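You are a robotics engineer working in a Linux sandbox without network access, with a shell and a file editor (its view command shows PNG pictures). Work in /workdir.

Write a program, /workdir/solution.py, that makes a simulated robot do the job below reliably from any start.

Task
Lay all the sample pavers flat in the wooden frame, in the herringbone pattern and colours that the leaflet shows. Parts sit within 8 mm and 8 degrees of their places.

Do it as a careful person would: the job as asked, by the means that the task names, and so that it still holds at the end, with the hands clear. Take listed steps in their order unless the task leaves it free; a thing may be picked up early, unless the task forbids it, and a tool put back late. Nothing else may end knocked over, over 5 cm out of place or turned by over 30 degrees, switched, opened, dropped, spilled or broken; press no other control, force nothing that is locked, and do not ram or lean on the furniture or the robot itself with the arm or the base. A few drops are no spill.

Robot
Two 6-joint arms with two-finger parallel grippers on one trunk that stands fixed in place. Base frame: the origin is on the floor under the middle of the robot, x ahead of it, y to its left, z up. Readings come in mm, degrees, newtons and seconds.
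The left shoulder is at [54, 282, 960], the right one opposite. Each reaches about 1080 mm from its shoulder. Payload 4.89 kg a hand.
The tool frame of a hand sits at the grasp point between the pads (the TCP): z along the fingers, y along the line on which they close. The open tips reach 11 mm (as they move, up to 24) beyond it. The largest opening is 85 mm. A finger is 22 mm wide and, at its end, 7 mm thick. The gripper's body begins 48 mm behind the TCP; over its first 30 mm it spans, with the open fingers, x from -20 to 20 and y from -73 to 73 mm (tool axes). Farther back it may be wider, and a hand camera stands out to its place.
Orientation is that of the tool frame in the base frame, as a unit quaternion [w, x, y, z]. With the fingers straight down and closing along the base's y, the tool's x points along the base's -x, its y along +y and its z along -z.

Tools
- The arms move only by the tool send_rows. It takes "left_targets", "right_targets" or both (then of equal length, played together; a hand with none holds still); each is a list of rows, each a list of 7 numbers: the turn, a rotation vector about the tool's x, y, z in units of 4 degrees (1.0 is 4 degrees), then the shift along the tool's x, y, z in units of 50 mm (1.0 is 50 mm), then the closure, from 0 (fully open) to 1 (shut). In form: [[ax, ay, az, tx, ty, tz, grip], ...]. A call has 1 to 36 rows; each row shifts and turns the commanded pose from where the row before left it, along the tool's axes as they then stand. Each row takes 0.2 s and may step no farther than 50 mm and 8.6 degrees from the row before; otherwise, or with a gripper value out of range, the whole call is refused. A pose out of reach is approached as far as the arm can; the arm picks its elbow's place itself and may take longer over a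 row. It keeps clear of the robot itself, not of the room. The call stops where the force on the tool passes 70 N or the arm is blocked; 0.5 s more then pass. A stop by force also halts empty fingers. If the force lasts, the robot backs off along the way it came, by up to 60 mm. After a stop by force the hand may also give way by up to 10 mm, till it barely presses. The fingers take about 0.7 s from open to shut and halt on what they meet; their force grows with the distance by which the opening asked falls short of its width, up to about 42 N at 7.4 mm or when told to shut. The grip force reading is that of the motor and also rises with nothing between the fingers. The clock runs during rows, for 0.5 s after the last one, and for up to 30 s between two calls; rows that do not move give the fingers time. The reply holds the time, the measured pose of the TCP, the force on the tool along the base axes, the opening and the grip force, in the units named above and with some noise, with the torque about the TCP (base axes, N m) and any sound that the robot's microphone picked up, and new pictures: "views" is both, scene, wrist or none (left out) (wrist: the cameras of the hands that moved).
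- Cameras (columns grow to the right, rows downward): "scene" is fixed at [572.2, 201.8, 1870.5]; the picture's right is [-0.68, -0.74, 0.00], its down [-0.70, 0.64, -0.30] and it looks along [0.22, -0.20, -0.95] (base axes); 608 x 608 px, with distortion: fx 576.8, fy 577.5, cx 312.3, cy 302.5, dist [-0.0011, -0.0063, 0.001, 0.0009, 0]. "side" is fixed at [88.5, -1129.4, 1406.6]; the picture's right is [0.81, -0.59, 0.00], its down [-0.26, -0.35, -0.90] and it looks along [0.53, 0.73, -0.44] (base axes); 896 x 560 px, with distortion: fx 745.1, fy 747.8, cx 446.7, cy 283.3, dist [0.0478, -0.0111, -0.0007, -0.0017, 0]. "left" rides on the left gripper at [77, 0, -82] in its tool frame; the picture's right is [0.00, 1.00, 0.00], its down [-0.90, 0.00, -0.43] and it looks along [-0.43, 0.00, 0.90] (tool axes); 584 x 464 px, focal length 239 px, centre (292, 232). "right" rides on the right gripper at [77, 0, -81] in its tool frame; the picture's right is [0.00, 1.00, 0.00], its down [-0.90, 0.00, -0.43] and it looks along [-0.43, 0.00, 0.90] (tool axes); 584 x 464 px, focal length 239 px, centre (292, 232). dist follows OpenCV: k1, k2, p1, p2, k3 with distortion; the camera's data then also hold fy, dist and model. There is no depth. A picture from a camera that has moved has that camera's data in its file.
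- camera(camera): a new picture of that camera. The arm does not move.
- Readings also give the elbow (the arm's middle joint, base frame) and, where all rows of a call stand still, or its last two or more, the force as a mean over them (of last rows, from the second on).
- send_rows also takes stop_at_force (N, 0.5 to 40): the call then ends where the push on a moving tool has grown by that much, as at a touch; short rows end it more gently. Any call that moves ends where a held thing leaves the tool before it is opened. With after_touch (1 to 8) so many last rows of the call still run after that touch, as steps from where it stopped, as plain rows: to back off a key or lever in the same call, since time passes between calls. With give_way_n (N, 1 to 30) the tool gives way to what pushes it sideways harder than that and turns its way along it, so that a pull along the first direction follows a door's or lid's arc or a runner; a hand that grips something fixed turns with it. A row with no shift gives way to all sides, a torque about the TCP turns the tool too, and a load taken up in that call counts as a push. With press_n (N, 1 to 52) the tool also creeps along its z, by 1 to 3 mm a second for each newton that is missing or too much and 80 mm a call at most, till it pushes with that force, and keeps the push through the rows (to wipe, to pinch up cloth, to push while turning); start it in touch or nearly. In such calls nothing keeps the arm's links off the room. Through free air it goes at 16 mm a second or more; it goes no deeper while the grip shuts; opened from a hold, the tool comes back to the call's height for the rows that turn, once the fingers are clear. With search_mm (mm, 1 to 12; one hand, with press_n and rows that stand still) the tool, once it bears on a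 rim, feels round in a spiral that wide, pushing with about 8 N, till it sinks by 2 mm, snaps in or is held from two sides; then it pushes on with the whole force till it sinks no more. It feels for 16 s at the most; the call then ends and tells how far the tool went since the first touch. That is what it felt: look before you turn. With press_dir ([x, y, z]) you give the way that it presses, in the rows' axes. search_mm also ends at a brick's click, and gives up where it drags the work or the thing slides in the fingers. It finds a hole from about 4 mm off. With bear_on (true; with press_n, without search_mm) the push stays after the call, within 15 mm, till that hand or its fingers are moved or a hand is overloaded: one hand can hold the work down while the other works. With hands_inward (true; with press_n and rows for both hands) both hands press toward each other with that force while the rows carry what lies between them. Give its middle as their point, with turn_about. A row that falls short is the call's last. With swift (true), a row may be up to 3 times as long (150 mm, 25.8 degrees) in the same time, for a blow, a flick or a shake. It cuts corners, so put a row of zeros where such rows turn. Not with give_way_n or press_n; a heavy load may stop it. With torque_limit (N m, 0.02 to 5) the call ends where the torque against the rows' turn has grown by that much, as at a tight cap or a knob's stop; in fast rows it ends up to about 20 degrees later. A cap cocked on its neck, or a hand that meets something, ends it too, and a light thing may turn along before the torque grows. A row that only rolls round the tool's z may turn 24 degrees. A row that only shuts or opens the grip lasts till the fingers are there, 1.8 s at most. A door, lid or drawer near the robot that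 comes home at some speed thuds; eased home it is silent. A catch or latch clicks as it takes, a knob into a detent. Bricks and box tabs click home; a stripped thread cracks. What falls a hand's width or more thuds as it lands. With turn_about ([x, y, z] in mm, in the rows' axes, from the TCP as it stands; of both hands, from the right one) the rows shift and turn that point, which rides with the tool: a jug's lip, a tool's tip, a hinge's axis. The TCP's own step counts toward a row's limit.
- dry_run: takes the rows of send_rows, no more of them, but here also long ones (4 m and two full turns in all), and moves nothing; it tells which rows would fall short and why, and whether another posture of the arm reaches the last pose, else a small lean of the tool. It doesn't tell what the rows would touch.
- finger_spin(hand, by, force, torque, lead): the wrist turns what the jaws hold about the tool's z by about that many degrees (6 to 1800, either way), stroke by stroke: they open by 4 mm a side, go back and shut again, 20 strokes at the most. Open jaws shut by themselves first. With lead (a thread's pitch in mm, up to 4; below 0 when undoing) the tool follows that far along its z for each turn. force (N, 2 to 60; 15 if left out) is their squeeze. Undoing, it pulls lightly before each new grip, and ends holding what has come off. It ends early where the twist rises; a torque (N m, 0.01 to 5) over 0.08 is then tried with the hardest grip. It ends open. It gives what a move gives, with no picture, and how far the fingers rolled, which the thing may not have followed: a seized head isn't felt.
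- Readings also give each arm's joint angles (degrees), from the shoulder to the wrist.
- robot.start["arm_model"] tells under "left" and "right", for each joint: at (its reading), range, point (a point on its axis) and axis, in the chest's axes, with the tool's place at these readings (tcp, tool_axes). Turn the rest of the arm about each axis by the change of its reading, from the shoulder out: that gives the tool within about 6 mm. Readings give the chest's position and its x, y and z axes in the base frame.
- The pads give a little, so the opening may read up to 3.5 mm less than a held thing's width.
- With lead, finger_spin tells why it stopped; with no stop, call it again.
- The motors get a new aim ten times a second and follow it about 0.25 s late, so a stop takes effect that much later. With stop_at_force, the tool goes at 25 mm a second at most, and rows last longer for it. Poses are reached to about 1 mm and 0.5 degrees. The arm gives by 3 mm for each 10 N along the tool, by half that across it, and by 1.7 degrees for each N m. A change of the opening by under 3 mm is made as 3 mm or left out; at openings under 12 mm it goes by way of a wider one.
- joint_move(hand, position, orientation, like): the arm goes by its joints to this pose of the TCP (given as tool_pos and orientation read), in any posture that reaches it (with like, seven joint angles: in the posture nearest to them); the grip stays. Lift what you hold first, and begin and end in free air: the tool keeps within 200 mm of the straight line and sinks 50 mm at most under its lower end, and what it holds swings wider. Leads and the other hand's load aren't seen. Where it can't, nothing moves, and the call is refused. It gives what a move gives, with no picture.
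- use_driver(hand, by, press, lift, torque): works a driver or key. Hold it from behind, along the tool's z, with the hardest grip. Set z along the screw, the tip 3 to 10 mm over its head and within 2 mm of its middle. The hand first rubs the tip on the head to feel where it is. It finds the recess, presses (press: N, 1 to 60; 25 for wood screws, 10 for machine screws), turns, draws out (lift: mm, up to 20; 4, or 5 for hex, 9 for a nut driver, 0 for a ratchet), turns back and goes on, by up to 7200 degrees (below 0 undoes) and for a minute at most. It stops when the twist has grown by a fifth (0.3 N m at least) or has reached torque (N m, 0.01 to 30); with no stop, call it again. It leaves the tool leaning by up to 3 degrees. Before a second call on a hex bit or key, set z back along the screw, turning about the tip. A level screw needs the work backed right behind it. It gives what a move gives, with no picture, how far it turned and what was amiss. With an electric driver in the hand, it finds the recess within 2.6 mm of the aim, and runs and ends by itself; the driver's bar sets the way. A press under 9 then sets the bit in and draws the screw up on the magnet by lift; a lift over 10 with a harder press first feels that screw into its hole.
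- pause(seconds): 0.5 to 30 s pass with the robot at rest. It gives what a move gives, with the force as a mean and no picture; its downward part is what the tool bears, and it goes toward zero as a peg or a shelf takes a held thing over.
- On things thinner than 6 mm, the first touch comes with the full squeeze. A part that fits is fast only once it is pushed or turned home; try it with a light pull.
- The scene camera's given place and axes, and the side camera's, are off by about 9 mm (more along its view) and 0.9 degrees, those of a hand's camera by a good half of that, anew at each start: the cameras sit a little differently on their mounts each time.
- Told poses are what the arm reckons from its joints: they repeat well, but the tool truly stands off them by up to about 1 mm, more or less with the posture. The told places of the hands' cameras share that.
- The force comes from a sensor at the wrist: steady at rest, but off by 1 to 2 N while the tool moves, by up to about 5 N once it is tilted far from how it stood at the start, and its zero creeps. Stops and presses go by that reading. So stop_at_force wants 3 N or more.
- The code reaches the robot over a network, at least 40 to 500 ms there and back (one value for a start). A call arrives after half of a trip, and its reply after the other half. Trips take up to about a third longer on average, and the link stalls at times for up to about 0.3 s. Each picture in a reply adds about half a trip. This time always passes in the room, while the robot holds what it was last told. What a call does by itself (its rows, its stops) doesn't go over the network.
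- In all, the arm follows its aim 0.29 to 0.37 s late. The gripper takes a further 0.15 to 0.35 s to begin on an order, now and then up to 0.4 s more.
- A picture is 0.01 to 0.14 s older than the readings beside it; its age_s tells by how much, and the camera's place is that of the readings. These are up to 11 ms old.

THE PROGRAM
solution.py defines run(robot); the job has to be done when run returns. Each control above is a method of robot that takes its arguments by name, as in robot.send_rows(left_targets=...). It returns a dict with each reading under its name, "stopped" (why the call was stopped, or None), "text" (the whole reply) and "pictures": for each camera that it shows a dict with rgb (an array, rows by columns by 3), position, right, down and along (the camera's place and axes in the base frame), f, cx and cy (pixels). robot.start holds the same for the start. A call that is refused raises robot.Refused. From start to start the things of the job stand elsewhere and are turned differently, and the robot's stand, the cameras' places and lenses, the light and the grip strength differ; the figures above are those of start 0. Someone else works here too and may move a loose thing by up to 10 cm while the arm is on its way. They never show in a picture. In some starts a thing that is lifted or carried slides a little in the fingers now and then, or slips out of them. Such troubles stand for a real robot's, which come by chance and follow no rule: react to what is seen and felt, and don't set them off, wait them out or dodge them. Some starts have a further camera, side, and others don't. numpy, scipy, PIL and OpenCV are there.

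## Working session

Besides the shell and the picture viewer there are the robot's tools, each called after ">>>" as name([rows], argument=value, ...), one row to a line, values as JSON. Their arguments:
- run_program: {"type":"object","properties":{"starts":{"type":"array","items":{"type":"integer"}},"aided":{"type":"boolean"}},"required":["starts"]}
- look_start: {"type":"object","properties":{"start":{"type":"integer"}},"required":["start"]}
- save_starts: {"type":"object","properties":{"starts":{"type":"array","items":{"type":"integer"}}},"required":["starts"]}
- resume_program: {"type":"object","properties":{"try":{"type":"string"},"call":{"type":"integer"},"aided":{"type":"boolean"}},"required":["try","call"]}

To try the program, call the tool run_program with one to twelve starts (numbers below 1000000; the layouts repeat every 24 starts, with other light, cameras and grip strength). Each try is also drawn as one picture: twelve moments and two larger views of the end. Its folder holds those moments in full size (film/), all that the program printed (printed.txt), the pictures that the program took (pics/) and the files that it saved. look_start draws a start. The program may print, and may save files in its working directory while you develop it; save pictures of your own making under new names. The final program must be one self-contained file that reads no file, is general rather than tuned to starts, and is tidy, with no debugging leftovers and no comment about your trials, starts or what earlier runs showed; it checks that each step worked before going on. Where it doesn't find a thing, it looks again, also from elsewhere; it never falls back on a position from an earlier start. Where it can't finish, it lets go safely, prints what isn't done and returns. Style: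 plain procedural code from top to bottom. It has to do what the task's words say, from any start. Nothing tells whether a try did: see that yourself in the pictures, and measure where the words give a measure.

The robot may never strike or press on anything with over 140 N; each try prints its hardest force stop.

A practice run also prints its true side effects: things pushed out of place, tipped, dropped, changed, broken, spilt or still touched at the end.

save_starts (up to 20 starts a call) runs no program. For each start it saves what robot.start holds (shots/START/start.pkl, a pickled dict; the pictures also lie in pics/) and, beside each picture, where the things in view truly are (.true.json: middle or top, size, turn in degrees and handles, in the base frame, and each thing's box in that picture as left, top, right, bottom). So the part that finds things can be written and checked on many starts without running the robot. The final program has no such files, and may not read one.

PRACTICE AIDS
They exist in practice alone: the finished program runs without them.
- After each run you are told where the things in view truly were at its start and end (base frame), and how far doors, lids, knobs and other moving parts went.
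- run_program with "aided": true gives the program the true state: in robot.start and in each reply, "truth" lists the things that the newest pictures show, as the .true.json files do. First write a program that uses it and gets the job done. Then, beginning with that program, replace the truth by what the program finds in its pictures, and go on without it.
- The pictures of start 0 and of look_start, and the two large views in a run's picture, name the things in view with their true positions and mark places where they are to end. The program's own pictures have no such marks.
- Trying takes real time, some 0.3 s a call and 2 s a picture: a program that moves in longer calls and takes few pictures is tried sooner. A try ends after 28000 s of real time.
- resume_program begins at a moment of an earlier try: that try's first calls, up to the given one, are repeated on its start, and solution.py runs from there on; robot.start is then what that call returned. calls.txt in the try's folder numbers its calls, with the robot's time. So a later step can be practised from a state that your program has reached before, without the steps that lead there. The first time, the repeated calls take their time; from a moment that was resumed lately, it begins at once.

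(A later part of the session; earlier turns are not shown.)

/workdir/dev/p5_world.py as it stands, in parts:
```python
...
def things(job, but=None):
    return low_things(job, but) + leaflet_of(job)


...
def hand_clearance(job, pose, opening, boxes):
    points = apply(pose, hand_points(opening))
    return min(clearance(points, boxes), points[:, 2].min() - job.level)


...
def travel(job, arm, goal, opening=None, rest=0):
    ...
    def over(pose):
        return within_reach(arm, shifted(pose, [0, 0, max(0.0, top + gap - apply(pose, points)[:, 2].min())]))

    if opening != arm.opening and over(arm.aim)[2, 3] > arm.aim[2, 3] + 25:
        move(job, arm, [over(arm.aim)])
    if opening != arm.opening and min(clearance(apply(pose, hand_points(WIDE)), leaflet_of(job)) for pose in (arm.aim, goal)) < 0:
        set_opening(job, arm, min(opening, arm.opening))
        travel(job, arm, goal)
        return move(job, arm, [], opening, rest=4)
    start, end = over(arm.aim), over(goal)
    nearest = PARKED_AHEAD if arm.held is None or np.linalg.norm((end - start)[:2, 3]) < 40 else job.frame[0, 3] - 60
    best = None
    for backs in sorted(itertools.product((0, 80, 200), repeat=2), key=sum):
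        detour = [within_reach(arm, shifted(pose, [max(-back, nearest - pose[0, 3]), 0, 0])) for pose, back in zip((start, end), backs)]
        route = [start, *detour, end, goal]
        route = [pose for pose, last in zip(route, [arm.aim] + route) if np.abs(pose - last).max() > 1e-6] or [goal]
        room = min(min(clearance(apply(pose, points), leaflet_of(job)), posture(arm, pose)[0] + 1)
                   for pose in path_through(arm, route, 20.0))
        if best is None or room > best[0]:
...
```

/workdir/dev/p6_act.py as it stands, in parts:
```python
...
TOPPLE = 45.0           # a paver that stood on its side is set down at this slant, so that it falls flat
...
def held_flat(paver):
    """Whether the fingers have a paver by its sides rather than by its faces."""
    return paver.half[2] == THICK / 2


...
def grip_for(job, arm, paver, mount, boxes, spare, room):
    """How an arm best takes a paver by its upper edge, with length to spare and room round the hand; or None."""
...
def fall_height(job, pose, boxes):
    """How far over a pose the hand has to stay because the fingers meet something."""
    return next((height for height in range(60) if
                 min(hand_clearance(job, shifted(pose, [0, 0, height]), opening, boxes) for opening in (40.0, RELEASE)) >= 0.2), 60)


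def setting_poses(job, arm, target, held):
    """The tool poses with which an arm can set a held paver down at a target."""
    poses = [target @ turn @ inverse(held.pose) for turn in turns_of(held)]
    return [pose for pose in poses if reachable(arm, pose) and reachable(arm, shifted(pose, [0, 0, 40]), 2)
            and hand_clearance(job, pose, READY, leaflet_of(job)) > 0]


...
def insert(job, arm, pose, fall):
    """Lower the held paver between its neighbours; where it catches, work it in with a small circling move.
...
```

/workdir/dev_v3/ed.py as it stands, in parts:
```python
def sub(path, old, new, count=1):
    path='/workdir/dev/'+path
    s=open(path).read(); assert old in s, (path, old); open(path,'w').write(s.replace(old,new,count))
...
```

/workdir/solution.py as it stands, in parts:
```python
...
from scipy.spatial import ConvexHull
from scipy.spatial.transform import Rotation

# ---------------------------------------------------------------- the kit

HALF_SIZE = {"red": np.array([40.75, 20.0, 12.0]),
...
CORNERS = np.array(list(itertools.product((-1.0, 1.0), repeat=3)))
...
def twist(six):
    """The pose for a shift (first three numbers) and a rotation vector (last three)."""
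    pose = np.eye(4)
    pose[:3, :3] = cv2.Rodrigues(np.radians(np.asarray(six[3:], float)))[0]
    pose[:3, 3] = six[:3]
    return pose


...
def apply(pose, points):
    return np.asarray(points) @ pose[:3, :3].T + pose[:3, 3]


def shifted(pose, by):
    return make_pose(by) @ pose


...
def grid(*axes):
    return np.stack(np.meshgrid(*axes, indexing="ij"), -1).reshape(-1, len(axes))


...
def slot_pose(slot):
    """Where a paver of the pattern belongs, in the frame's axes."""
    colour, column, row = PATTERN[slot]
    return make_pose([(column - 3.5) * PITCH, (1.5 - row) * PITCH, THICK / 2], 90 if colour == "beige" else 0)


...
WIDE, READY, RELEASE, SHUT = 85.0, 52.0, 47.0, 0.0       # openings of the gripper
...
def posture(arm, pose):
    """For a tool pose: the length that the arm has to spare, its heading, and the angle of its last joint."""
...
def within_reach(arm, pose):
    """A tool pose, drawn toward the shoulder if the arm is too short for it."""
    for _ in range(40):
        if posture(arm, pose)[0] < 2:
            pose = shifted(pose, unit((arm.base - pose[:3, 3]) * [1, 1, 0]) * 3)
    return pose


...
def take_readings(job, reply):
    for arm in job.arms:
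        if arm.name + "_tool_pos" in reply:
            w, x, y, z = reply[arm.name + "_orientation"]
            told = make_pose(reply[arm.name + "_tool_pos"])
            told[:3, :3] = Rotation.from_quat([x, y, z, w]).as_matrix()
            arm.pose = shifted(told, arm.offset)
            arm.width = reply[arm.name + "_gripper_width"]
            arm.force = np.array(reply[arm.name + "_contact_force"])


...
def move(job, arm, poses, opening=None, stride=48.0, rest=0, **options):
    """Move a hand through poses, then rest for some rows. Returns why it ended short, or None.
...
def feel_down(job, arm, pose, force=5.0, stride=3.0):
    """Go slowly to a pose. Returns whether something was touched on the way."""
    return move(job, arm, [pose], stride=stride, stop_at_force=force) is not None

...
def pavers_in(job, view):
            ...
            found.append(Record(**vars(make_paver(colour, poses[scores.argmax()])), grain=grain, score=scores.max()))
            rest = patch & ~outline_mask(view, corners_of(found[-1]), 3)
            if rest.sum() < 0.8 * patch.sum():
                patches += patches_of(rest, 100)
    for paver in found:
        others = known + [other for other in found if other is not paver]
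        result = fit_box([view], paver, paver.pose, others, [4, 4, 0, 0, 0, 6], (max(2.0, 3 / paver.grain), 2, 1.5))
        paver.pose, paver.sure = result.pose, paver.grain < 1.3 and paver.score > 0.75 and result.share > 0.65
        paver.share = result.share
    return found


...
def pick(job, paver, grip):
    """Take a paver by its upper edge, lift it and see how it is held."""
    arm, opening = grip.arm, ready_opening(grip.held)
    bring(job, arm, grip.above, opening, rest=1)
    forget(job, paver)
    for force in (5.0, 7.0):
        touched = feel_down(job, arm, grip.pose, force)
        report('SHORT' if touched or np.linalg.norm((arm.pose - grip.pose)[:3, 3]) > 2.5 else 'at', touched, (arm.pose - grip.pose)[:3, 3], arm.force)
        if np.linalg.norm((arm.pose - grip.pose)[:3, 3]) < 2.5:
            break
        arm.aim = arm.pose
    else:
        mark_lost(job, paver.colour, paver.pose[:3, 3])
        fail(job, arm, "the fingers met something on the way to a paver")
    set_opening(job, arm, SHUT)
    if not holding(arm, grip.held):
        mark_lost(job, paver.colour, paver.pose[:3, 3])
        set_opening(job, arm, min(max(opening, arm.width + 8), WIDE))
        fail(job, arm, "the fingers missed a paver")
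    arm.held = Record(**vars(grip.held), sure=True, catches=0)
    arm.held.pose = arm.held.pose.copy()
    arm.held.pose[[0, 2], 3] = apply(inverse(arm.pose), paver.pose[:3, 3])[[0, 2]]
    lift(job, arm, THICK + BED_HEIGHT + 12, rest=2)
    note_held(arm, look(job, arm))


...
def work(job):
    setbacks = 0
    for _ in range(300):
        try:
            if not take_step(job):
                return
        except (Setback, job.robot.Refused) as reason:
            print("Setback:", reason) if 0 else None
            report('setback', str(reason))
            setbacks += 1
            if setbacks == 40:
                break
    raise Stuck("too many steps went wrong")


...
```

```bash
cd /workdir; cp -r dev dev_v4
cat > dev/final.py <<'EOF'
"""Build the clean solution.py from p1..p6 (drops the development logging)."""
import ast, glob, re
src = "".join(open(f).read() for f in sorted(glob.glob("/workdir/dev/p[1-6]_*.py")))
tree = ast.parse(src)
drop = set()
def is_report(n):
    return isinstance(n, ast.Expr) and isinstance(n.value, ast.Call) and getattr(n.value.func, "id", "") == "report"
for n in ast.walk(tree):
    if is_report(n) or isinstance(n, ast.If) and len(n.body) == 1 and is_report(n.body[0]) and not n.orelse:
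        drop |= set(range(n.lineno, n.end_lineno + 1))
src = "".join(l for i, l in enumerate(src.splitlines(True), 1) if i not in drop)
for old, new in [
    ('print("Setback:", reason) if 0 else None', 'print("Setback:", reason)'),
    ("touched = feel_down(job, arm, grip.pose, force)", "feel_down(job, arm, grip.pose, force)"),
    ("        paver.share = result.share\n", ""),
    ('            arm.force = np.array(reply[arm.name + "_contact_force"])\n', ""),
]:
    assert src.count(old) == 1, old
    src = src.replace(old, new)
src = re.sub(r"\n+# -{20,}", lambda m: "\n\n\n" + m.group(0).lstrip("\n"), src)
src = src.replace("import Rotation\n\n\n#", "import Rotation\n\n#")
assert "report" not in src and "truth" not in src
open("/workdir/solution.py", "w").write(src)
EOF
python3 dev/final.py && python3 -m py_compile solution.py && wc solution.py
python3 -m pyflakes solution.py 2>&1 | head
cat > /tmp/scan.py <<'EOF'
import ast, re, collections
src=open('/workdir/solution.py').read(); t=ast.parse(src)
loads=collections.Counter(n.id for n in ast.walk(t) if isinstance(n,ast.Name) and isinstance(n.ctx,ast.Load))
for n in t.body:
    names=[]
    if isinstance(n,(ast.FunctionDef,ast.ClassDef)): names=[n.name]
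    elif isinstance(n,ast.Assign): names=[x.id for tg in n.targets for x in ast.walk(tg) if isinstance(x,ast.Name)]
    elif isinstance(n,(ast.Import,ast.ImportFrom)): names=[(a.asname or a.name) for a in n.names]
    for x in names:
        if loads[x]==0: print('unused global',x)
for f in ast.walk(t):
    if isinstance(f,ast.FunctionDef):
        st={n.id for n in ast.walk(f) if isinstance(n,ast.Name) and isinstance(n.ctx,ast.Store)}|{a.arg for a in f.args.args}
        ld={n.id for n in ast.walk(f) if isinstance(n,ast.Name) and isinstance(n.ctx,ast.Load)}
        u=st-ld-{'_'}
        if u: print('unused local',f.name,u)
al=collections.Counter(n.attr for n in ast.walk(t) if isinstance(n,ast.Attribute) and isinstance(n.ctx,ast.Load))
st={n.attr for n in ast.walk(t) if isinstance(n,ast.Attribute) and isinstance(n.ctx,ast.Store)}
st|={k.arg for n in ast.walk(t) if isinstance(n,ast.Call) and getattr(n.func,'id','')=='Record' for k in n.keywords if k.arg}
print('attrs never read',[a for a in st if al[a]==0])
print('long lines',[(i,len(l)) for i,l in enumerate(src.splitlines(),1) if len(l)>135])
print([l.strip() for l in src.splitlines() if '#' in l and '-----' not in l])
EOF
python3 /tmp/scan.py; grep -n "print\|open(" solution.py
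```

```text
 1802 10698 85327 solution.py
python3.13: No module named pyflakes
attrs never read []
long lines [(937, 136), (1298, 140), (1299, 137)]
['THICK = 24.0            # of a paver', "PITCH = 41.5            # of the pattern's grid", 'ROUNDING = 2.7          # radius of the edges of pavers and rails', "EDGE_SHADE = 0.25       # pixels by which such an edge's shading makes a thing look smaller", "# The frame's own axes start in the middle of the sand bed, with x to the right", '# and y away from whoever stands at the label.', 'RAIL_TOP = 16.5         # over the bed', 'BED_HEIGHT = 10.0       # over the table', "# The leaflet's steps, a line each: colour, then column and row of the paver's middle on the 8 x 4 grid,", '# counted from the far left. Red lies along the frame, beige across it.', '# Colours as log(R / G) and log(B / G), each less that of the table top.', '# The stretch in front of the robot where the search for the kit begins.', 'PARKED_AHEAD = 380.0    # of a hand that is out of the way', 'if box.colour == "grey":        # only brightness tells it from a dark joint, but shadows on the table would mislead', 'WIDE, READY, RELEASE, SHUT = 85.0, 52.0, 47.0, 0.0       # openings of the gripper', "GRIP_DEPTH = 12.0       # how far down a paver's sides the fingertips go", 'OFF_CENTRE = 15.0       # a long paver is held this far from its middle if that frees the fingers of its neighbours', 'TOPPLE = 45.0           # a paver that stood on its side is set down at this slant, so that it falls flat']
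1776:            print("Setback:", reason)
1792:            print(f"The {arm.name} arm is not parked:", reason)
1799:        print("All pavers are laid.")
1801:        print(f"Not done: {reason}; {len(open_slots(job))} of {len(PATTERN)} pavers are not laid.")
```

```bash
cd /workdir; awk 'length>130 {print NR": "$0}' solution.py; cat dev/ed.py
```

```text
937:         detour = [within_reach(arm, shifted(pose, [max(-back, nearest - pose[0, 3]), 0, 0])) for pose, back in zip((start, end), backs)]
1056:     guesses = [np.array([*slip, 0, 0, 0, *views[0].told[:3, :3] @ slip * first, 0]) for slip in grid([-8, 0, 8], [-8, 0, 8], [0.0])]
1286:                  min(hand_clearance(job, shifted(pose, [0, 0, height]), opening, boxes) for opening in (40.0, RELEASE)) >= 0.2), 60)
1298:     options = [Record(pose=pose, fall=fall_height(job, pose, boxes)) for pose in setting_poses(job, arm, job.frame @ slot_pose(slot), held)]
1299:     return min(options, key=lambda option: (option.fall // 4, abs(posture(arm, option.pose)[2])), default=Record(pose=None, fall=np.inf))
1311:         ways.append(Record(aside=aside, mount=held.pose, arms=[name for name, fall in falls.items() if fall < least + 3], fall=least))
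1370:     grips = (grip_for(job, arm, paver, way.mount, things(job, but=paver), 6.0 + 12 * failures, 2.5 + 4 * failures) for arm in job.arms)
1419:             targets = [paver.pose @ twist([0, 0, 0, slant, 0, 0]) for slant in ((0,) if held_flat(arm.held) else (TOPPLE, -TOPPLE))]
1420:             targets = [shifted(target, [0, 0, job.level - apply(target, CORNERS * arm.held.half)[:, 2].min()]) for target in targets]
def sub(path, old, new, count=1):
    path='/workdir/dev/'+path
    s=open(path).read(); assert old in s, (path, old); open(path,'w').write(s.replace(old,new,count))
def between(path, a, b, new):
    path='/workdir/dev/'+path
    s=open(path).read(); i=s.index(a); j=s.index(b,i) if b else len(s); open(path,'w').write(s[:i]+new+s[j:])
```

```bash
cd /workdir/dev; cat > /tmp/e.py <<'EOF'
import sys; sys.path.insert(0,'/workdir/dev')
from ed import sub
sub('p5_world.py','''        detour = [within_reach(arm, shifted(pose, [max(-back, nearest - pose[0, 3]), 0, 0])) for pose, back in zip((start, end), backs)]
''','''        detour = [within_reach(arm, shifted(pose, [max(-back, nearest - pose[0, 3]), 0, 0]))
                  for pose, back in zip((start, end), backs)]
''')
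sub('p5_world.py','''        return move(job, arm, [], opening, rest=4)
''','''        move(job, arm, [], opening, rest=4)
        return
''')
sub('p5_world.py','''    guesses = [np.array([*slip, 0, 0, 0, *views[0].told[:3, :3] @ slip * first, 0]) for slip in grid([-8, 0, 8], [-8, 0, 8], [0.0])]
''','''    guesses = [np.array([*slip, 0, 0, 0, *views[0].told[:3, :3] @ slip * first, 0])
               for slip in grid([-8, 0, 8], [-8, 0, 8], [0.0])]
''')
sub('p6_act.py','''    return next((height for height in range(60) if
                 min(hand_clearance(job, shifted(pose, [0, 0, height]), opening, boxes) for opening in (40.0, RELEASE)) >= 0.2), 60)
''','''    for height in range(60):
        if min(hand_clearance(job, shifted(pose, [0, 0, height]), opening, boxes) for opening in (40.0, RELEASE)) >= 0.2:
            return height
    return 60
''')
sub('p6_act.py','''    options = [Record(pose=pose, fall=fall_height(job, pose, boxes)) for pose in setting_poses(job, arm, job.frame @ slot_pose(slot), held)]
    return min(options, key=lambda option: (option.fall // 4, abs(posture(arm, option.pose)[2])), default=Record(pose=None, fall=np.inf))
''','''    options = [Record(pose=pose, fall=fall_height(job, pose, boxes))
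               for pose in setting_poses(job, arm, job.frame @ slot_pose(slot), held)]
    return min(options, key=lambda option: (option.fall // 4, abs(posture(arm, option.pose)[2])),
               default=Record(pose=None, fall=np.inf))
''')
sub('p6_act.py','''        ways.append(Record(aside=aside, mount=held.pose, arms=[name for name, fall in falls.items() if fall < least + 3], fall=least))
''','''        able = [name for name, fall in falls.items() if fall < least + 3]
        ways.append(Record(aside=aside, mount=held.pose, arms=able, fall=least))
''')
sub('p6_act.py','''    grips = (grip_for(job, arm, paver, way.mount, things(job, but=paver), 6.0 + 12 * failures, 2.5 + 4 * failures) for arm in job.arms)
''','''    grips = (grip_for(job, arm, paver, way.mount, things(job, but=paver), 6.0 + 12 * failures, 2.5 + 4 * failures)
             for arm in job.arms)
''')
sub('p6_act.py','''            targets = [paver.pose @ twist([0, 0, 0, slant, 0, 0]) for slant in ((0,) if held_flat(arm.held) else (TOPPLE, -TOPPLE))]
            targets = [shifted(target, [0, 0, job.level - apply(target, CORNERS * arm.held.half)[:, 2].min()]) for target in targets]
''','''            slants = (0,) if held_flat(arm.held) else (TOPPLE, -TOPPLE)
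            targets = [paver.pose @ twist([0, 0, 0, slant, 0, 0]) for slant in slants]
            targets = [shifted(target, [0, 0, job.level - apply(target, CORNERS * arm.held.half)[:, 2].min()])
                       for target in targets]
''')
EOF
python3 /tmp/e.py && cd /workdir && python3 dev/final.py && python3 -m py_compile solution.py && python3 /tmp/scan.py | head -3; sed -n 1,20p solution.py; grep -n -B3 -A2 "# -----" solution.py | sed -n 1,60p; md5sum solution.py
```

```text
attrs never read []
long lines []
['THICK = 24.0            # of a paver', "PITCH = 41.5            # of the pattern's grid", 'ROUNDING = 2.7          # radius of the edges of pavers and rails', "EDGE_SHADE = 0.25       # pixels by which such an edge's shading makes a thing look smaller", "# The frame's own axes start in the middle of the sand bed, with x to the right", '# and y away from whoever stands at the label.', 'RAIL_TOP = 16.5         # over the bed', 'BED_HEIGHT = 10.0       # over the table', "# The leaflet's steps, a line each: colour, then column and row of the paver's middle on the 8 x 4 grid,", '# counted from the far left. Red lies along the frame, beige across it.', '# Colours as log(R / G) and log(B / G), each less that of the table top.', '# The stretch in front of the robot where the search for the kit begins.', 'PARKED_AHEAD = 380.0    # of a hand that is out of the way', 'if box.colour == "grey":        # only brightness tells it from a dark joint, but shadows on the table would mislead', 'WIDE, READY, RELEASE, SHUT = 85.0, 52.0, 47.0, 0.0       # openings of the gripper', "GRIP_DEPTH = 12.0       # how far down a paver's sides the fingertips go", 'OFF_CENTRE = 15.0       # a long paver is held this far from its middle if that frees the fingers of its neighbours',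 'TOPPLE = 45.0           # a paver that stood on its side is set down at this slant, so that it falls flat']
"""Lay the sample pavers in the wooden frame, in the herringbone pattern of the leaflet.

Lengths are in mm and angles in degrees. A pose is a 4 x 4 matrix in the base frame.
"""
import functools
import itertools
from collections import Counter
from types import SimpleNamespace as Record

import cv2
import numpy as np
from scipy.optimize import least_squares, linear_sum_assignment
from scipy.spatial import ConvexHull
from scipy.spatial.transform import Rotation

# ---------------------------------------------------------------- the kit

HALF_SIZE = {"red": np.array([40.75, 20.0, 12.0]),
             "beige": np.array([40.75, 20.0, 12.0]),
             "grey": np.array([20.0, 20.0, 12.0])}
13-from scipy.spatial import ConvexHull
14-from scipy.spatial.transform import Rotation
15-
16:# ---------------------------------------------------------------- the kit
17-
18-HALF_SIZE = {"red": np.array([40.75, 20.0, 12.0]),
--
57-    """The job cannot be carried on."""
58-
59-
60:# ---------------------------------------------------------------- geometry
61-
62-CORNERS = np.array(list(itertools.product((-1.0, 1.0), repeat=3)))
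--
173-    return make_pose([(column - 3.5) * PITCH, (1.5 - row) * PITCH, THICK / 2], 90 if colour == "beige" else 0)
174-
175-
176:# ---------------------------------------------------------------- pictures
177-
178-def project(view, points):
--
292-    view.channels = np.dstack([red - green, blue - green, 0.3 * green]).astype(np.float32)
293-
294-
295:# ---------------------------------------------------------------- fitting shapes to pictures
296-
297-def solve(residuals, spread, scale, start=None, steps=4):
--
453-    return np.argwhere(patch).mean(0)[::-1]
454-
455-
456:# ---------------------------------------------------------------- finding the frame and the leaflet
457-
458-def fit_frame(views, frame, others, spread, reaches):
--
514-    return best
515-
516-
517:# ---------------------------------------------------------------- the hand and the arm
518-
519-ARM_LENGTH, ARM_OFFSET, WRIST_LINK, TOOL_LENGTH = 817.0, 134.0, 100.0, 242.0
--
667-    return move(job, arm, [pose], stride=stride, stop_at_force=force) is not None
668-
669-
670:# ---------------------------------------------------------------- what is where
671-
672-def laid_pavers(job, but=None):
--
755-    return -(points[..., :2] @ job.outline.equations[:, :2].T + job.outline.equations[:, 2]).max(-1)
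756-
757-
758:# ---------------------------------------------------------------- reading the views
759-
760-def look(job, arm=None):
--
909-        arm.held.pose = inverse(view.tool) @ best.pose
910-
911-
912:# ---------------------------------------------------------------- getting about
ec96333dd4220aef79626e44b06bb74c  solution.py
```

>>> run_program(starts=[240,241,242,243,244,245,246,247,248,249,250,251], aided=false)

```text
start 240: the program ran to its end; ended at 907 s after 409 calls; force stops 0; side effects: none; picture: runs/017_start240/film.png
truly, at the start (base frame, mm): grey half paver middle [948.0, 73.0, 752.0], turned 56.0 degrees; beige paver middle [643.0, -220.0, 752.0], turned 96.0 degrees; beige paver middle [939.0, 178.0, 752.0], turned -51.0 degrees; grey half paver middle [620.0, 159.0, 752.0], turned -6.0 degrees; red paver middle [935.0, -323.0, 752.0], turned 58.0 degrees; red paver middle [721.0, 222.0, 752.0], turned 104.0 degrees; red paver middle [743.0, 363.0, 752.0], turned 100.0 degrees; red paver middle [766.0, -289.0, 752.0], turned -176.0 degrees; grey half paver middle [752.0, -450.0, 752.0], turned 76.0 degrees; beige paver middle [956.0, -475.0, 752.0], turned 21.0 degrees; beige paver middle [845.0, 280.0, 752.0], turned -112.0 degrees; beige paver middle [733.0, -548.0, 752.0], turned 24.0 degrees; grey half paver middle [789.0, 169.0, 752.0], turned -82.0 degrees; grey half paver middle [636.0, 85.0, 752.0], turned -51.0 degrees; red paver middle [1072.0, 386.0, 752.0], turned -40.0 degrees; red paver middle [650.0, -335.0, 752.0], turned 16.0 degrees
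truly, at the end (base frame, mm): grey half paver middle [734.0, -156.0, 762.0], turned 90.0 degrees; beige paver middle [836.0, 54.0, 762.0], turned 180.0 degrees; beige paver middle [794.0, 95.0, 762.0], turned 0.0 degrees; grey half paver middle [733.0, 11.0, 762.0], turned 0.0 degrees; red paver middle [857.0, -49.0, 762.0], turned 91.0 degrees; red paver middle [774.0, 33.0, 762.0], turned 90.0 degrees; red paver middle [816.0, -9.0, 762.0], turned -90.0 degrees; red paver middle [732.0, 74.0, 762.0], turned -89.0 degrees; grey half paver middle [858.0, -196.0, 762.0], turned -179.0 degrees; beige paver middle [754.0, -30.0, 762.0], turned 1.0 degrees; beige paver middle [794.0, -71.0, 762.0], turned 180.0 degrees; beige paver middle [753.0, -196.0, 762.0], turned 0.0 degrees; grey half paver middle [858.0, 12.0, 762.0], turned -90.0 degrees; grey half paver middle [855.0, 95.0, 762.0], turned -1.0 degrees; red paver middle [775.0, -133.0, 762.0], turned 90.0 degrees; red paver middle [816.0, -174.0, 762.0], turned 89.0 degrees
All pavers are laid.

start 241: the program ran to its end; ended at 800 s after 419 calls; force stops 0; side effects: none; picture: runs/017_start241/film.png
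truly, at the start (base frame, mm): grey half paver middle [768.0, 428.0, 752.0], turned 140.0 degrees; beige paver middle [653.0, -265.0, 752.0], turned -154.0 degrees; beige paver middle [942.0, 53.0, 752.0], turned 129.0 degrees; grey half paver middle [908.0, 286.0, 752.0], turned -20.0 degrees; red paver middle [977.0, -557.0, 752.0], turned -157.0 degrees; red paver middle [663.0, 190.0, 752.0], turned -17.0 degrees; red paver middle [769.0, 252.0, 752.0], turned -74.0 degrees; red paver middle [688.0, -384.0, 752.0], turned -113.0 degrees; grey half paver middle [975.0, -345.0, 752.0], turned 54.0 degrees; beige paver middle [1021.0, -247.0, 752.0], turned 19.0 degrees; beige paver middle [874.0, 200.0, 752.0], turned -176.0 degrees; beige paver middle [948.0, -154.0, 752.0], turned -93.0 degrees; grey half paver middle [622.0, 324.0, 752.0], turned -89.0 degrees; grey half paver middle [745.0, 354.0, 752.0], turned 57.0 degrees; red paver middle [635.0, 77.0, 752.0], turned 144.0 degrees; red paver middle [633.0, -111.0, 752.0], turned 78.0 degrees
truly, at the end (base frame, mm): grey half paver middle [733.0, -155.0, 762.0], turned 90.0 degrees; beige paver middle [837.0, 54.0, 762.0], turned -180.0 degrees; beige paver middle [796.0, -71.0, 762.0], turned 180.0 degrees; grey half paver middle [858.0, 96.0, 762.0], turned 0.0 degrees; red paver middle [818.0, -175.0, 762.0], turned -90.0 degrees; red paver middle [816.0, -9.0, 762.0], turned 90.0 degrees; red paver middle [733.0, -94.0, 762.0], turned 90.0 degrees; red paver middle [858.0, -52.0, 762.0], turned -90.0 degrees; grey half paver middle [858.0, -196.0, 762.0], turned -180.0 degrees; beige paver middle [753.0, -196.0, 762.0], turned -1.0 degrees; beige paver middle [795.0, 95.0, 762.0], turned -180.0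 degrees; beige paver middle [753.0, -31.0, 762.0], turned -179.0 degrees; grey half paver middle [733.0, 12.0, 762.0], turned -92.0 degrees; grey half paver middle [857.0, 12.0, 762.0], turned 0.0 degrees; red paver middle [775.0, 33.0, 762.0], turned -89.0 degrees; red paver middle [732.0, 74.0, 762.0], turned -89.0 degrees
All pavers are laid.

start 242: the program ran to its end; ended at 788 s after 427 calls; force stops 0; side effects: none; picture: runs/017_start242/film.png
truly, at the start (base frame, mm): grey half paver middle [1076.0, 406.0, 752.0], turned 96.0 degrees; beige paver middle [643.0, -137.0, 752.0], turned 83.0 degrees; beige paver middle [942.0, 154.0, 752.0], turned -180.0 degrees; grey half paver middle [780.0, 472.0, 752.0], turned 169.0 degrees; red paver middle [914.0, -341.0, 752.0], turned 64.0 degrees; red paver middle [767.0, 238.0, 752.0], turned -3.0 degrees; red paver middle [841.0, 329.0, 752.0], turned 112.0 degrees; red paver middle [1003.0, -288.0, 752.0], turned 86.0 degrees; grey half paver middle [635.0, -440.0, 752.0], turned -138.0 degrees; beige paver middle [977.0, -140.0, 752.0], turned 24.0 degrees; beige paver middle [626.0, 125.0, 752.0], turned -43.0 degrees; beige paver middle [849.0, -255.0, 752.0], turned 5.0 degrees; grey half paver middle [920.0, 233.0, 752.0], turned 30.0 degrees; grey half paver middle [722.0, 375.0, 752.0], turned 47.0 degrees; red paver middle [732.0, 300.0, 752.0], turned 171.0 degrees; red paver middle [740.0, -312.0, 752.0], turned -58.0 degrees
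truly, at the end (base frame, mm): grey half paver middle [733.0, -105.0, 762.0], turned 89.0 degrees; beige paver middle [837.0, 103.0, 762.0], turned 180.0 degrees; beige paver middle [837.0, -62.0, 762.0], turned -180.0 degrees; grey half paver middle [733.0, 62.0, 762.0], turned -178.0 degrees; red paver middle [732.0, -43.0, 762.0], turned 90.0 degrees; red paver middle [774.0, 83.0, 762.0], turned 90.0 degrees; red paver middle [857.0, -1.0, 762.0], turned -91.0 degrees; red paver middle [815.0, -125.0, 762.0], turned 90.0 degrees; grey half paver middle [857.0, -146.0, 762.0], turned 0.0 degrees; beige paver middle [753.0, -146.0, 762.0], turned 0.0 degrees; beige paver middle [795.0, 145.0, 762.0], turned 0.0 degrees; beige paver middle [795.0, -21.0, 762.0], turned 0.0 degrees; grey half paver middle [857.0, 145.0, 762.0], turned -1.0 degrees; grey half paver middle [857.0, 62.0, 762.0], turned -90.0 degrees; red paver middle [732.0, 124.0, 762.0], turned -90.0 degrees; red paver middle [816.0, 41.0, 762.0], turned 90.0 degrees
Setback: a paver slipped out of the fingers
All pavers are laid.

start 243: the program ran to its end; ended at 947 s after 421 calls; force stops 0; side effects: none; picture: runs/017_start243/film.png
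truly, at the start (base frame, mm): grey half paver middle [808.0, 376.0, 752.0], turned 18.0 degrees; beige paver middle [620.0, -359.0, 752.0], turned -99.0 degrees; beige paver middle [881.0, 261.0, 752.0], turned -36.0 degrees; grey half paver middle [696.0, 295.0, 752.0], turned 55.0 degrees; red paver middle [844.0, -358.0, 752.0], turned 163.0 degrees; red paver middle [631.0, -1.0, 752.0], turned -110.0 degrees; red paver middle [830.0, 138.0, 752.0], turned 8.0 degrees; red paver middle [882.0, -454.0, 752.0], turned 6.0 degrees; grey half paver middle [973.0, -409.0, 752.0], turned -90.0 degrees; beige paver middle [904.0, -590.0, 752.0], turned -53.0 degrees; beige paver middle [723.0, 406.0, 752.0], turned -16.0 degrees; beige paver middle [798.0, -576.0, 752.0], turned 81.0 degrees; grey half paver middle [789.0, 241.0, 752.0], turned -12.0 degrees; grey half paver middle [969.0, 306.0, 752.0], turned -96.0 degrees; red paver middle [691.0, 175.0, 752.0], turned 2.0 degrees; red paver middle [639.0, -161.0, 752.0], turned 118.0 degrees
truly, at the end (base frame, mm): grey half paver middle [733.0, -206.0, 762.0], turned 90.0 degrees; beige paver middle [836.0, 4.0, 762.0], turned 180.0 degrees; beige paver middle [796.0, 46.0, 762.0], turned 0.0 degrees; grey half paver middle [733.0, -38.0, 762.0], turned 89.0 degrees; red paver middle [858.0, -100.0, 762.0], turned -91.0 degrees; red paver middle [775.0, -17.0, 762.0], turned 90.0 degrees; red paver middle [817.0, -59.0, 762.0], turned 90.0 degrees; red paver middle [816.0, -224.0, 762.0], turned 90.0 degrees; grey half paver middle [859.0, -36.0, 762.0], turned 0.0 degrees; beige paver middle [796.0, -121.0, 762.0], turned 0.0 degrees; beige paver middle [754.0, -80.0, 762.0], turned 1.0 degrees; beige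 paver middle [836.0, -162.0, 762.0], turned -180.0 degrees; grey half paver middle [857.0, 45.0, 762.0], turned 1.0 degrees; grey half paver middle [858.0, -204.0, 762.0], turned 0.0 degrees; red paver middle [775.0, -183.0, 762.0], turned 90.0 degrees; red paver middle [734.0, 23.0, 762.0], turned -90.0 degrees
All pavers are laid.

start 244: the program ran to its end; ended at 920 s after 422 calls; force stops 0; side effects: none; picture: runs/017_start244/film.png
truly, at the start (base frame, mm): grey half paver middle [634.0, -33.0, 752.0], turned 97.0 degrees; beige paver middle [636.0, -282.0, 752.0], turned -76.0 degrees; beige paver middle [924.0, 97.0, 752.0], turned 4.0 degrees; grey half paver middle [771.0, 366.0, 752.0], turned 43.0 degrees; red paver middle [966.0, -472.0, 752.0], turned 169.0 degrees; red paver middle [775.0, 104.0, 752.0], turned 83.0 degrees; red paver middle [964.0, 183.0, 752.0], turned 16.0 degrees; red paver middle [743.0, -400.0, 752.0], turned 6.0 degrees; grey half paver middle [812.0, -529.0, 752.0], turned -171.0 degrees; beige paver middle [968.0, -382.0, 752.0], turned -130.0 degrees; beige paver middle [765.0, 239.0, 752.0], turned 177.0 degrees; beige paver middle [861.0, -447.0, 752.0], turned -4.0 degrees; grey half paver middle [640.0, 294.0, 752.0], turned 35.0 degrees; grey half paver middle [960.0, -21.0, 752.0], turned 168.0 degrees; red paver middle [673.0, 139.0, 752.0], turned 112.0 degrees; red paver middle [694.0, -503.0, 752.0], turned 2.0 degrees
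truly, at the end (base frame, mm): grey half paver middle [856.0, -5.0, 762.0], turned 89.0 degrees; beige paver middle [837.0, -47.0, 762.0], turned 0.0 degrees; beige paver middle [794.0, -5.0, 762.0], turned 0.0 degrees; grey half paver middle [733.0, -89.0, 762.0], turned -2.0 degrees; red paver middle [775.0, -232.0, 762.0], turned -90.0 degrees; red paver middle [816.0, -109.0, 762.0], turned 90.0 degrees; red paver middle [774.0, -68.0, 762.0], turned 90.0 degrees; red paver middle [858.0, -152.0, 762.0], turned 90.0 degrees; grey half paver middle [856.0, -87.0, 762.0], turned -90.0 degrees; beige paver middle [837.0, -214.0, 762.0], turned 180.0 degrees; beige paver middle [752.0, -131.0, 762.0], turned -179.0 degrees; beige paver middle [795.0, -171.0, 762.0], turned 0.0 degrees; grey half paver middle [857.0, -254.0, 762.0], turned 90.0 degrees; grey half paver middle [732.0, -255.0, 762.0], turned -180.0 degrees; red paver middle [734.0, -194.0, 762.0], turned -90.0 degrees; red paver middle [815.0, -275.0, 762.0], turned 90.0 degrees
Setback: a paver slipped out of the fingers
All pavers are laid.

start 245: the program ran to its end; ended at 923 s after 448 calls; force stops 0; side effects: none; picture: runs/017_start245/film.png
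truly, at the start (base frame, mm): grey half paver middle [836.0, 341.0, 752.0], turned 83.0 degrees; beige paver middle [653.0, -483.0, 752.0], turned -55.0 degrees; beige paver middle [661.0, 318.0, 752.0], turned 59.0 degrees; grey half paver middle [759.0, 305.0, 752.0], turned -128.0 degrees; red paver middle [910.0, -407.0, 752.0], turned 37.0 degrees; red paver middle [674.0, 203.0, 752.0], turned -58.0 degrees; red paver middle [804.0, 184.0, 752.0], turned -4.0 degrees; red paver middle [745.0, -296.0, 752.0], turned -4.0 degrees; grey half paver middle [824.0, -564.0, 752.0], turned -80.0 degrees; beige paver middle [943.0, -283.0, 752.0], turned 88.0 degrees; beige paver middle [646.0, 64.0, 752.0], turned 127.0 degrees; beige paver middle [748.0, -360.0, 752.0], turned -4.0 degrees; grey half paver middle [649.0, 444.0, 752.0], turned 62.0 degrees; grey half paver middle [1026.0, 383.0, 752.0], turned 146.0 degrees; red paver middle [1002.0, 261.0, 752.0], turned 27.0 degrees; red paver middle [631.0, -213.0, 752.0], turned -97.0 degrees
truly, at the end (base frame, mm): grey half paver middle [857.0, 12.0, 762.0], turned 0.0 degrees; beige paver middle [753.0, -31.0, 762.0], turned 1.0 degrees; beige paver middle [795.0, -71.0, 762.0], turned 0.0 degrees; grey half paver middle [856.0, 96.0, 762.0], turned -90.0 degrees; red paver middle [814.0, -174.0, 762.0], turned 90.0 degrees; red paver middle [733.0, -93.0, 762.0], turned 90.0 degrees; red paver middle [731.0, 74.0, 762.0], turned 90.0 degrees; red paver middle [857.0, -51.0, 762.0], turned 90.0 degrees; grey half paver middle [856.0, -154.0, 762.0], turned 0.0 degrees; beige paver middle [837.0, 53.0, 762.0], turned 0.0 degrees; beige paver middle [752.0, -196.0, 762.0], turned -180.0 degrees; beige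 paver middle [793.0, 95.0, 762.0], turned 0.0 degrees; grey half paver middle [733.0, 11.0, 762.0], turned 89.0 degrees; grey half paver middle [732.0, -155.0, 762.0], turned 180.0 degrees; red paver middle [774.0, -134.0, 762.0], turned 90.0 degrees; red paver middle [774.0, 32.0, 762.0], turned 90.0 degrees
Setback: the fingers missed a paver
All pavers are laid.

start 246: the program ran to its end; ended at 938 s after 441 calls; force stops 0; side effects: none; picture: runs/017_start246/film.png
truly, at the start (base frame, mm): grey half paver middle [715.0, 263.0, 752.0], turned 109.0 degrees; beige paver middle [731.0, -218.0, 752.0], turned 84.0 degrees; beige paver middle [901.0, 284.0, 752.0], turned 158.0 degrees; grey half paver middle [825.0, 422.0, 752.0], turned 165.0 degrees; red paver middle [927.0, -201.0, 752.0], turned -81.0 degrees; red paver middle [638.0, 252.0, 752.0], turned 63.0 degrees; red paver middle [746.0, 480.0, 752.0], turned -76.0 degrees; red paver middle [830.0, -275.0, 752.0], turned 153.0 degrees; grey half paver middle [947.0, -71.0, 752.0], turned -167.0 degrees; beige paver middle [1001.0, -247.0, 752.0], turned -83.0 degrees; beige paver middle [963.0, 485.0, 752.0], turned 72.0 degrees; beige paver middle [980.0, -393.0, 752.0], turned -78.0 degrees; grey half paver middle [678.0, 353.0, 752.0], turned 90.0 degrees; grey half paver middle [643.0, 485.0, 752.0], turned -43.0 degrees; red paver middle [790.0, 326.0, 752.0], turned -70.0 degrees; red paver middle [705.0, -436.0, 752.0], turned 133.0 degrees
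truly, at the end (base frame, mm): grey half paver middle [858.0, 196.0, 762.0], turned 180.0 degrees; beige paver middle [796.0, 195.0, 762.0], turned 180.0 degrees; beige paver middle [837.0, 154.0, 762.0], turned 180.0 degrees; grey half paver middle [733.0, 113.0, 762.0], turned -176.0 degrees; red paver middle [817.0, 91.0, 762.0], turned 90.0 degrees; red paver middle [733.0, 175.0, 762.0], turned 90.0 degrees; red paver middle [774.0, -34.0, 762.0], turned -90.0 degrees; red paver middle [732.0, 7.0, 762.0], turned -90.0 degrees; grey half paver middle [857.0, -96.0, 762.0], turned -88.0 degrees; beige paver middle [754.0, 70.0, 762.0], turned 0.0 degrees; beige paver middle [795.0, 29.0, 762.0], turned 0.0 degrees; beige paver middle [753.0, -95.0, 762.0], turned 0.0 degrees; grey half paver middle [858.0, 112.0, 762.0], turned 0.0 degrees; grey half paver middle [732.0, -54.0, 762.0], turned -89.0 degrees; red paver middle [775.0, 133.0, 762.0], turned 90.0 degrees; red paver middle [815.0, -74.0, 762.0], turned -90.0 degrees
Setback: a paver slipped out of the fingers
Setback: a paver slipped out of the fingers
All pavers are laid.

start 247: the program ran to its end; ended at 839 s after 411 calls; force stops 0; side effects: none; picture: runs/017_start247/film.png
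truly, at the start (base frame, mm): grey half paver middle [762.0, 376.0, 752.0], turned 167.0 degrees; beige paver middle [621.0, -279.0, 752.0], turned -66.0 degrees; beige paver middle [895.0, 233.0, 752.0], turned 129.0 degrees; grey half paver middle [660.0, 348.0, 752.0], turned 178.0 degrees; red paver middle [695.0, -331.0, 752.0], turned -89.0 degrees; red paver middle [628.0, 52.0, 752.0], turned 90.0 degrees; red paver middle [872.0, 406.0, 752.0], turned -140.0 degrees; red paver middle [904.0, -338.0, 752.0], turned -172.0 degrees; grey half paver middle [856.0, -416.0, 752.0], turned -6.0 degrees; beige paver middle [954.0, -222.0, 752.0], turned -64.0 degrees; beige paver middle [1096.0, 265.0, 752.0], turned -145.0 degrees; beige paver middle [778.0, -358.0, 752.0], turned -77.0 degrees; grey half paver middle [948.0, 321.0, 752.0], turned -10.0 degrees; grey half paver middle [970.0, 74.0, 752.0], turned 82.0 degrees; red paver middle [643.0, 237.0, 752.0], turned 73.0 degrees; red paver middle [780.0, -527.0, 752.0], turned -104.0 degrees
truly, at the end (base frame, mm): grey half paver middle [733.0, 10.0, 762.0], turned 178.0 degrees; beige paver middle [796.0, 96.0, 762.0], turned 0.0 degrees; beige paver middle [796.0, -71.0, 762.0], turned 180.0 degrees; grey half paver middle [857.0, 12.0, 762.0], turned 91.0 degrees; red paver middle [774.0, 32.0, 762.0], turned 90.0 degrees; red paver middle [732.0, 73.0, 762.0], turned 90.0 degrees; red paver middle [775.0, -134.0, 762.0], turned -90.0 degrees; red paver middle [858.0, -51.0, 762.0], turned -91.0 degrees; grey half paver middle [857.0, -155.0, 762.0], turned 89.0 degrees; beige paver middle [837.0, 53.0, 762.0], turned 0.0 degrees; beige paver middle [753.0, -196.0, 762.0], turned 180.0 degrees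; beige paver middle [838.0, -113.0, 762.0], turned 0.0 degrees; grey half paver middle [858.0, 95.0, 762.0], turned 0.0 degrees; grey half paver middle [732.0, -154.0, 762.0], turned 87.0 degrees; red paver middle [733.0, -92.0, 762.0], turned 90.0 degrees; red paver middle [815.0, -175.0, 762.0], turned 89.0 degrees
All pavers are laid.

start 248: the program ran to its end; ended at 874 s after 420 calls; force stops 0; side effects: none; picture: runs/017_start248/film.png
truly, at the start (base frame, mm): grey half paver middle [878.0, 443.0, 752.0], turned -148.0 degrees; beige paver middle [623.0, -162.0, 752.0], turned -1.0 degrees; beige paver middle [956.0, 249.0, 752.0], turned -36.0 degrees; grey half paver middle [644.0, 380.0, 752.0], turned -29.0 degrees; red paver middle [843.0, -505.0, 752.0], turned -99.0 degrees; red paver middle [772.0, 234.0, 752.0], turned -144.0 degrees; red paver middle [752.0, 512.0, 752.0], turned 29.0 degrees; red paver middle [959.0, -232.0, 752.0], turned 63.0 degrees; grey half paver middle [810.0, -384.0, 752.0], turned -113.0 degrees; beige paver middle [827.0, -231.0, 752.0], turned -88.0 degrees; beige paver middle [646.0, 55.0, 752.0], turned 153.0 degrees; beige paver middle [1034.0, -392.0, 752.0], turned -136.0 degrees; grey half paver middle [846.0, 341.0, 752.0], turned -118.0 degrees; grey half paver middle [750.0, 432.0, 752.0], turned 102.0 degrees; red paver middle [707.0, 313.0, 752.0], turned 2.0 degrees; red paver middle [708.0, -326.0, 752.0], turned 0.0 degrees
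truly, at the end (base frame, mm): grey half paver middle [733.0, -104.0, 762.0], turned -180.0 degrees; beige paver middle [796.0, 146.0, 762.0], turned 0.0 degrees; beige paver middle [796.0, -21.0, 762.0], turned -1.0 degrees; grey half paver middle [857.0, 62.0, 762.0], turned -90.0 degrees; red paver middle [816.0, -126.0, 762.0], turned 90.0 degrees; red paver middle [733.0, 124.0, 762.0], turned -89.0 degrees; red paver middle [776.0, -84.0, 762.0], turned 90.0 degrees; red paver middle [775.0, 83.0, 762.0], turned 90.0 degrees; grey half paver middle [857.0, -105.0, 762.0], turned 1.0 degrees; beige paver middle [838.0, -63.0, 762.0], turned 180.0 degrees; beige paver middle [837.0, 103.0, 762.0], turned 180.0 degrees; beige paver middle [754.0, -146.0, 762.0], turned 179.0 degrees; grey half paver middle [858.0, 145.0, 762.0], turned -90.0 degrees; grey half paver middle [732.0, 62.0, 762.0], turned 88.0 degrees; red paver middle [816.0, 41.0, 762.0], turned 90.0 degrees; red paver middle [858.0, 0.0, 762.0], turned 90.0 degrees
Setback: the fingers missed a paver
All pavers are laid.

start 249: the program ran to its end; ended at 762 s after 422 calls; force stops 0; side effects: none; picture: runs/017_start249/film.png
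truly, at the start (base frame, mm): grey half paver middle [819.0, 84.0, 752.0], turned 23.0 degrees; beige paver middle [742.0, -398.0, 752.0], turned 165.0 degrees; beige paver middle [952.0, 46.0, 752.0], turned 14.0 degrees; grey half paver middle [756.0, 273.0, 752.0], turned 78.0 degrees; red paver middle [776.0, -546.0, 752.0], turned -93.0 degrees; red paver middle [662.0, 246.0, 752.0], turned -174.0 degrees; red paver middle [1002.0, 166.0, 752.0], turned 91.0 degrees; red paver middle [946.0, -472.0, 752.0], turned 105.0 degrees; grey half paver middle [852.0, -488.0, 752.0], turned 11.0 degrees; beige paver middle [969.0, -360.0, 752.0], turned -104.0 degrees; beige paver middle [631.0, -69.0, 752.0], turned -96.0 degrees; beige paver middle [641.0, -244.0, 752.0], turned 33.0 degrees; grey half paver middle [936.0, 152.0, 752.0], turned 121.0 degrees; grey half paver middle [1084.0, 169.0, 752.0], turned 64.0 degrees; red paver middle [773.0, 156.0, 752.0], turned -174.0 degrees; red paver middle [638.0, -377.0, 752.0], turned 144.0 degrees
truly, at the end (base frame, mm): grey half paver middle [857.0, -90.0, 762.0], turned 90.0 degrees; beige paver middle [836.0, -214.0, 762.0], turned 180.0 degrees; beige paver middle [754.0, -130.0, 762.0], turned 0.0 degrees; grey half paver middle [734.0, -89.0, 762.0], turned 90.0 degrees; red paver middle [774.0, -234.0, 762.0], turned 90.0 degrees; red paver middle [815.0, -275.0, 762.0], turned -90.0 degrees; red paver middle [774.0, -67.0, 762.0], turned -90.0 degrees; red paver middle [732.0, -194.0, 762.0], turned -89.0 degrees; grey half paver middle [858.0, -254.0, 762.0], turned 90.0 degrees; beige paver middle [795.0, -171.0, 762.0], turned 180.0 degrees; beige paver middle [794.0, -5.0, 762.0], turned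 0.0 degrees; beige paver middle [837.0, -47.0, 762.0], turned 0.0 degrees; grey half paver middle [858.0, -5.0, 762.0], turned 91.0 degrees; grey half paver middle [733.0, -256.0, 762.0], turned 0.0 degrees; red paver middle [858.0, -153.0, 762.0], turned -91.0 degrees; red paver middle [816.0, -110.0, 762.0], turned -90.0 degrees
All pavers are laid.

start 250: the program ran to its end; ended at 808 s after 408 calls; force stops 0; side effects: none; picture: runs/017_start250/film.png
truly, at the start (base frame, mm): grey half paver middle [844.0, 207.0, 752.0], turned -12.0 degrees; beige paver middle [654.0, -298.0, 752.0], turned -86.0 degrees; beige paver middle [947.0, 163.0, 752.0], turned 43.0 degrees; grey half paver middle [640.0, 380.0, 752.0], turned 90.0 degrees; red paver middle [972.0, -340.0, 752.0], turned -160.0 degrees; red paver middle [629.0, 250.0, 752.0], turned -104.0 degrees; red paver middle [742.0, 211.0, 752.0], turned -4.0 degrees; red paver middle [741.0, -289.0, 752.0], turned -163.0 degrees; grey half paver middle [875.0, -375.0, 752.0], turned 26.0 degrees; beige paver middle [951.0, -229.0, 752.0], turned 64.0 degrees; beige paver middle [701.0, 295.0, 752.0], turned -88.0 degrees; beige paver middle [640.0, -128.0, 752.0], turned -103.0 degrees; grey half paver middle [752.0, 474.0, 752.0], turned -30.0 degrees; grey half paver middle [853.0, 375.0, 752.0], turned -77.0 degrees; red paver middle [1014.0, 375.0, 752.0], turned 87.0 degrees; red paver middle [734.0, -485.0, 752.0], turned 74.0 degrees
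truly, at the end (base frame, mm): grey half paver middle [856.0, 94.0, 762.0], turned 0.0 degrees; beige paver middle [837.0, -114.0, 762.0], turned 0.0 degrees; beige paver middle [795.0, -72.0, 762.0], turned 0.0 degrees; grey half paver middle [733.0, 12.0, 762.0], turned 90.0 degrees; red paver middle [817.0, -10.0, 762.0], turned -90.0 degrees; red paver middle [857.0, -52.0, 762.0], turned -90.0 degrees; red paver middle [774.0, 32.0, 762.0], turned 90.0 degrees; red paver middle [732.0, 75.0, 762.0], turned -90.0 degrees; grey half paver middle [857.0, -154.0, 762.0], turned 90.0 degrees; beige paver middle [794.0, 96.0, 762.0], turned 0.0 degrees; beige paver middle [754.0, -30.0, 762.0], turned 1.0 degrees; beige paver middle [837.0, 53.0, 762.0], turned 0.0 degrees; grey half paver middle [733.0, -154.0, 762.0], turned -90.0 degrees; grey half paver middle [857.0, 11.0, 762.0], turned -180.0 degrees; red paver middle [775.0, -135.0, 762.0], turned 90.0 degrees; red paver middle [816.0, -175.0, 762.0], turned -90.0 degrees
All pavers are laid.

start 251: the program ran to its end; ended at 844 s after 419 calls; force stops 0; side effects: none; picture: runs/017_start251/film.png
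truly, at the start (base frame, mm): grey half paver middle [847.0, 226.0, 752.0], turned 119.0 degrees; beige paver middle [737.0, -330.0, 752.0], turned -100.0 degrees; beige paver middle [890.0, 387.0, 752.0], turned 159.0 degrees; grey half paver middle [710.0, 221.0, 752.0], turned 79.0 degrees; red paver middle [1005.0, -291.0, 752.0], turned 31.0 degrees; red paver middle [637.0, 312.0, 752.0], turned -121.0 degrees; red paver middle [626.0, 95.0, 752.0], turned 14.0 degrees; red paver middle [624.0, -41.0, 752.0], turned -51.0 degrees; grey half paver middle [659.0, -457.0, 752.0], turned 8.0 degrees; beige paver middle [890.0, -272.0, 752.0], turned 31.0 degrees; beige paver middle [780.0, 228.0, 752.0], turned -92.0 degrees; beige paver middle [828.0, -433.0, 752.0], turned -110.0 degrees; grey half paver middle [713.0, 450.0, 752.0], turned -170.0 degrees; grey half paver middle [906.0, 311.0, 752.0], turned 115.0 degrees; red paver middle [943.0, 165.0, 752.0], turned -85.0 degrees; red paver middle [635.0, -362.0, 752.0], turned 91.0 degrees
truly, at the end (base frame, mm): grey half paver middle [859.0, 12.0, 762.0], turned 0.0 degrees; beige paver middle [837.0, -114.0, 762.0], turned 180.0 degrees; beige paver middle [753.0, -31.0, 762.0], turned -179.0 degrees; grey half paver middle [858.0, 97.0, 762.0], turned 90.0 degrees; red paver middle [816.0, -175.0, 762.0], turned 90.0 degrees; red paver middle [732.0, -93.0, 762.0], turned -90.0 degrees; red paver middle [774.0, 33.0, 762.0], turned 90.0 degrees; red paver middle [733.0, 74.0, 762.0], turned 89.0 degrees; grey half paver middle [857.0, -196.0, 762.0], turned 90.0 degrees; beige paver middle [836.0, 54.0, 762.0], turned 0.0 degrees; beige paver middle [795.0, 96.0, 762.0], turned -180.0 degrees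; beige paver middle [795.0, -71.0, 762.0], turned 180.0 degrees; grey half paver middle [733.0, -157.0, 762.0], turned -180.0 degrees; grey half paver middle [733.0, 12.0, 762.0], turned 88.0 degrees; red paver middle [816.0, -8.0, 762.0], turned 90.0 degrees; red paver middle [858.0, -52.0, 762.0], turned -91.0 degrees
Setback: the fingers missed a paver
All pavers are laid.
```

```bash
cd /workdir; ls runs/017_start246 runs/017_start246/film; python3 -c "
from PIL import Image
import glob
for f in sorted(glob.glob('runs/017_start246/film/*'))+['runs/017_start246/film.png']: print(f, Image.open(f).size)"; tail -3 runs/017_start246/calls.txt | cut -c1-200
```

```text
runs/017_start246:
calls.txt
film
film.png
pics
printed.txt
solution.py

runs/017_start246/film:
00_0s.png
01_17s.png
02_75s.png
03_112s.png
04_162s.png
05_207s.png
06_296s.png
07_374s.png
08_522s.png
09_649s.png
10_850s.png
11_938s.png
runs/017_start246/film/00_0s.png (640, 400)
runs/017_start246/film/01_17s.png (640, 400)
runs/017_start246/film/02_75s.png (640, 400)
runs/017_start246/film/03_112s.png (640, 400)
runs/017_start246/film/04_162s.png (640, 400)
runs/017_start246/film/05_207s.png (640, 400)
runs/017_start246/film/06_296s.png (640, 400)
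runs/017_start246/film/07_374s.png (640, 400)
runs/017_start246/film/08_522s.png (640, 400)
runs/017_start246/film/09_649s.png (640, 400)
runs/017_start246/film/10_850s.png (640, 400)
runs/017_start246/film/11_938s.png (640, 400)
runs/017_start246/film.png (1280, 1000)
439 932.8 s send_rows
440 933.2 s camera
441 938.2 s send_rows
```

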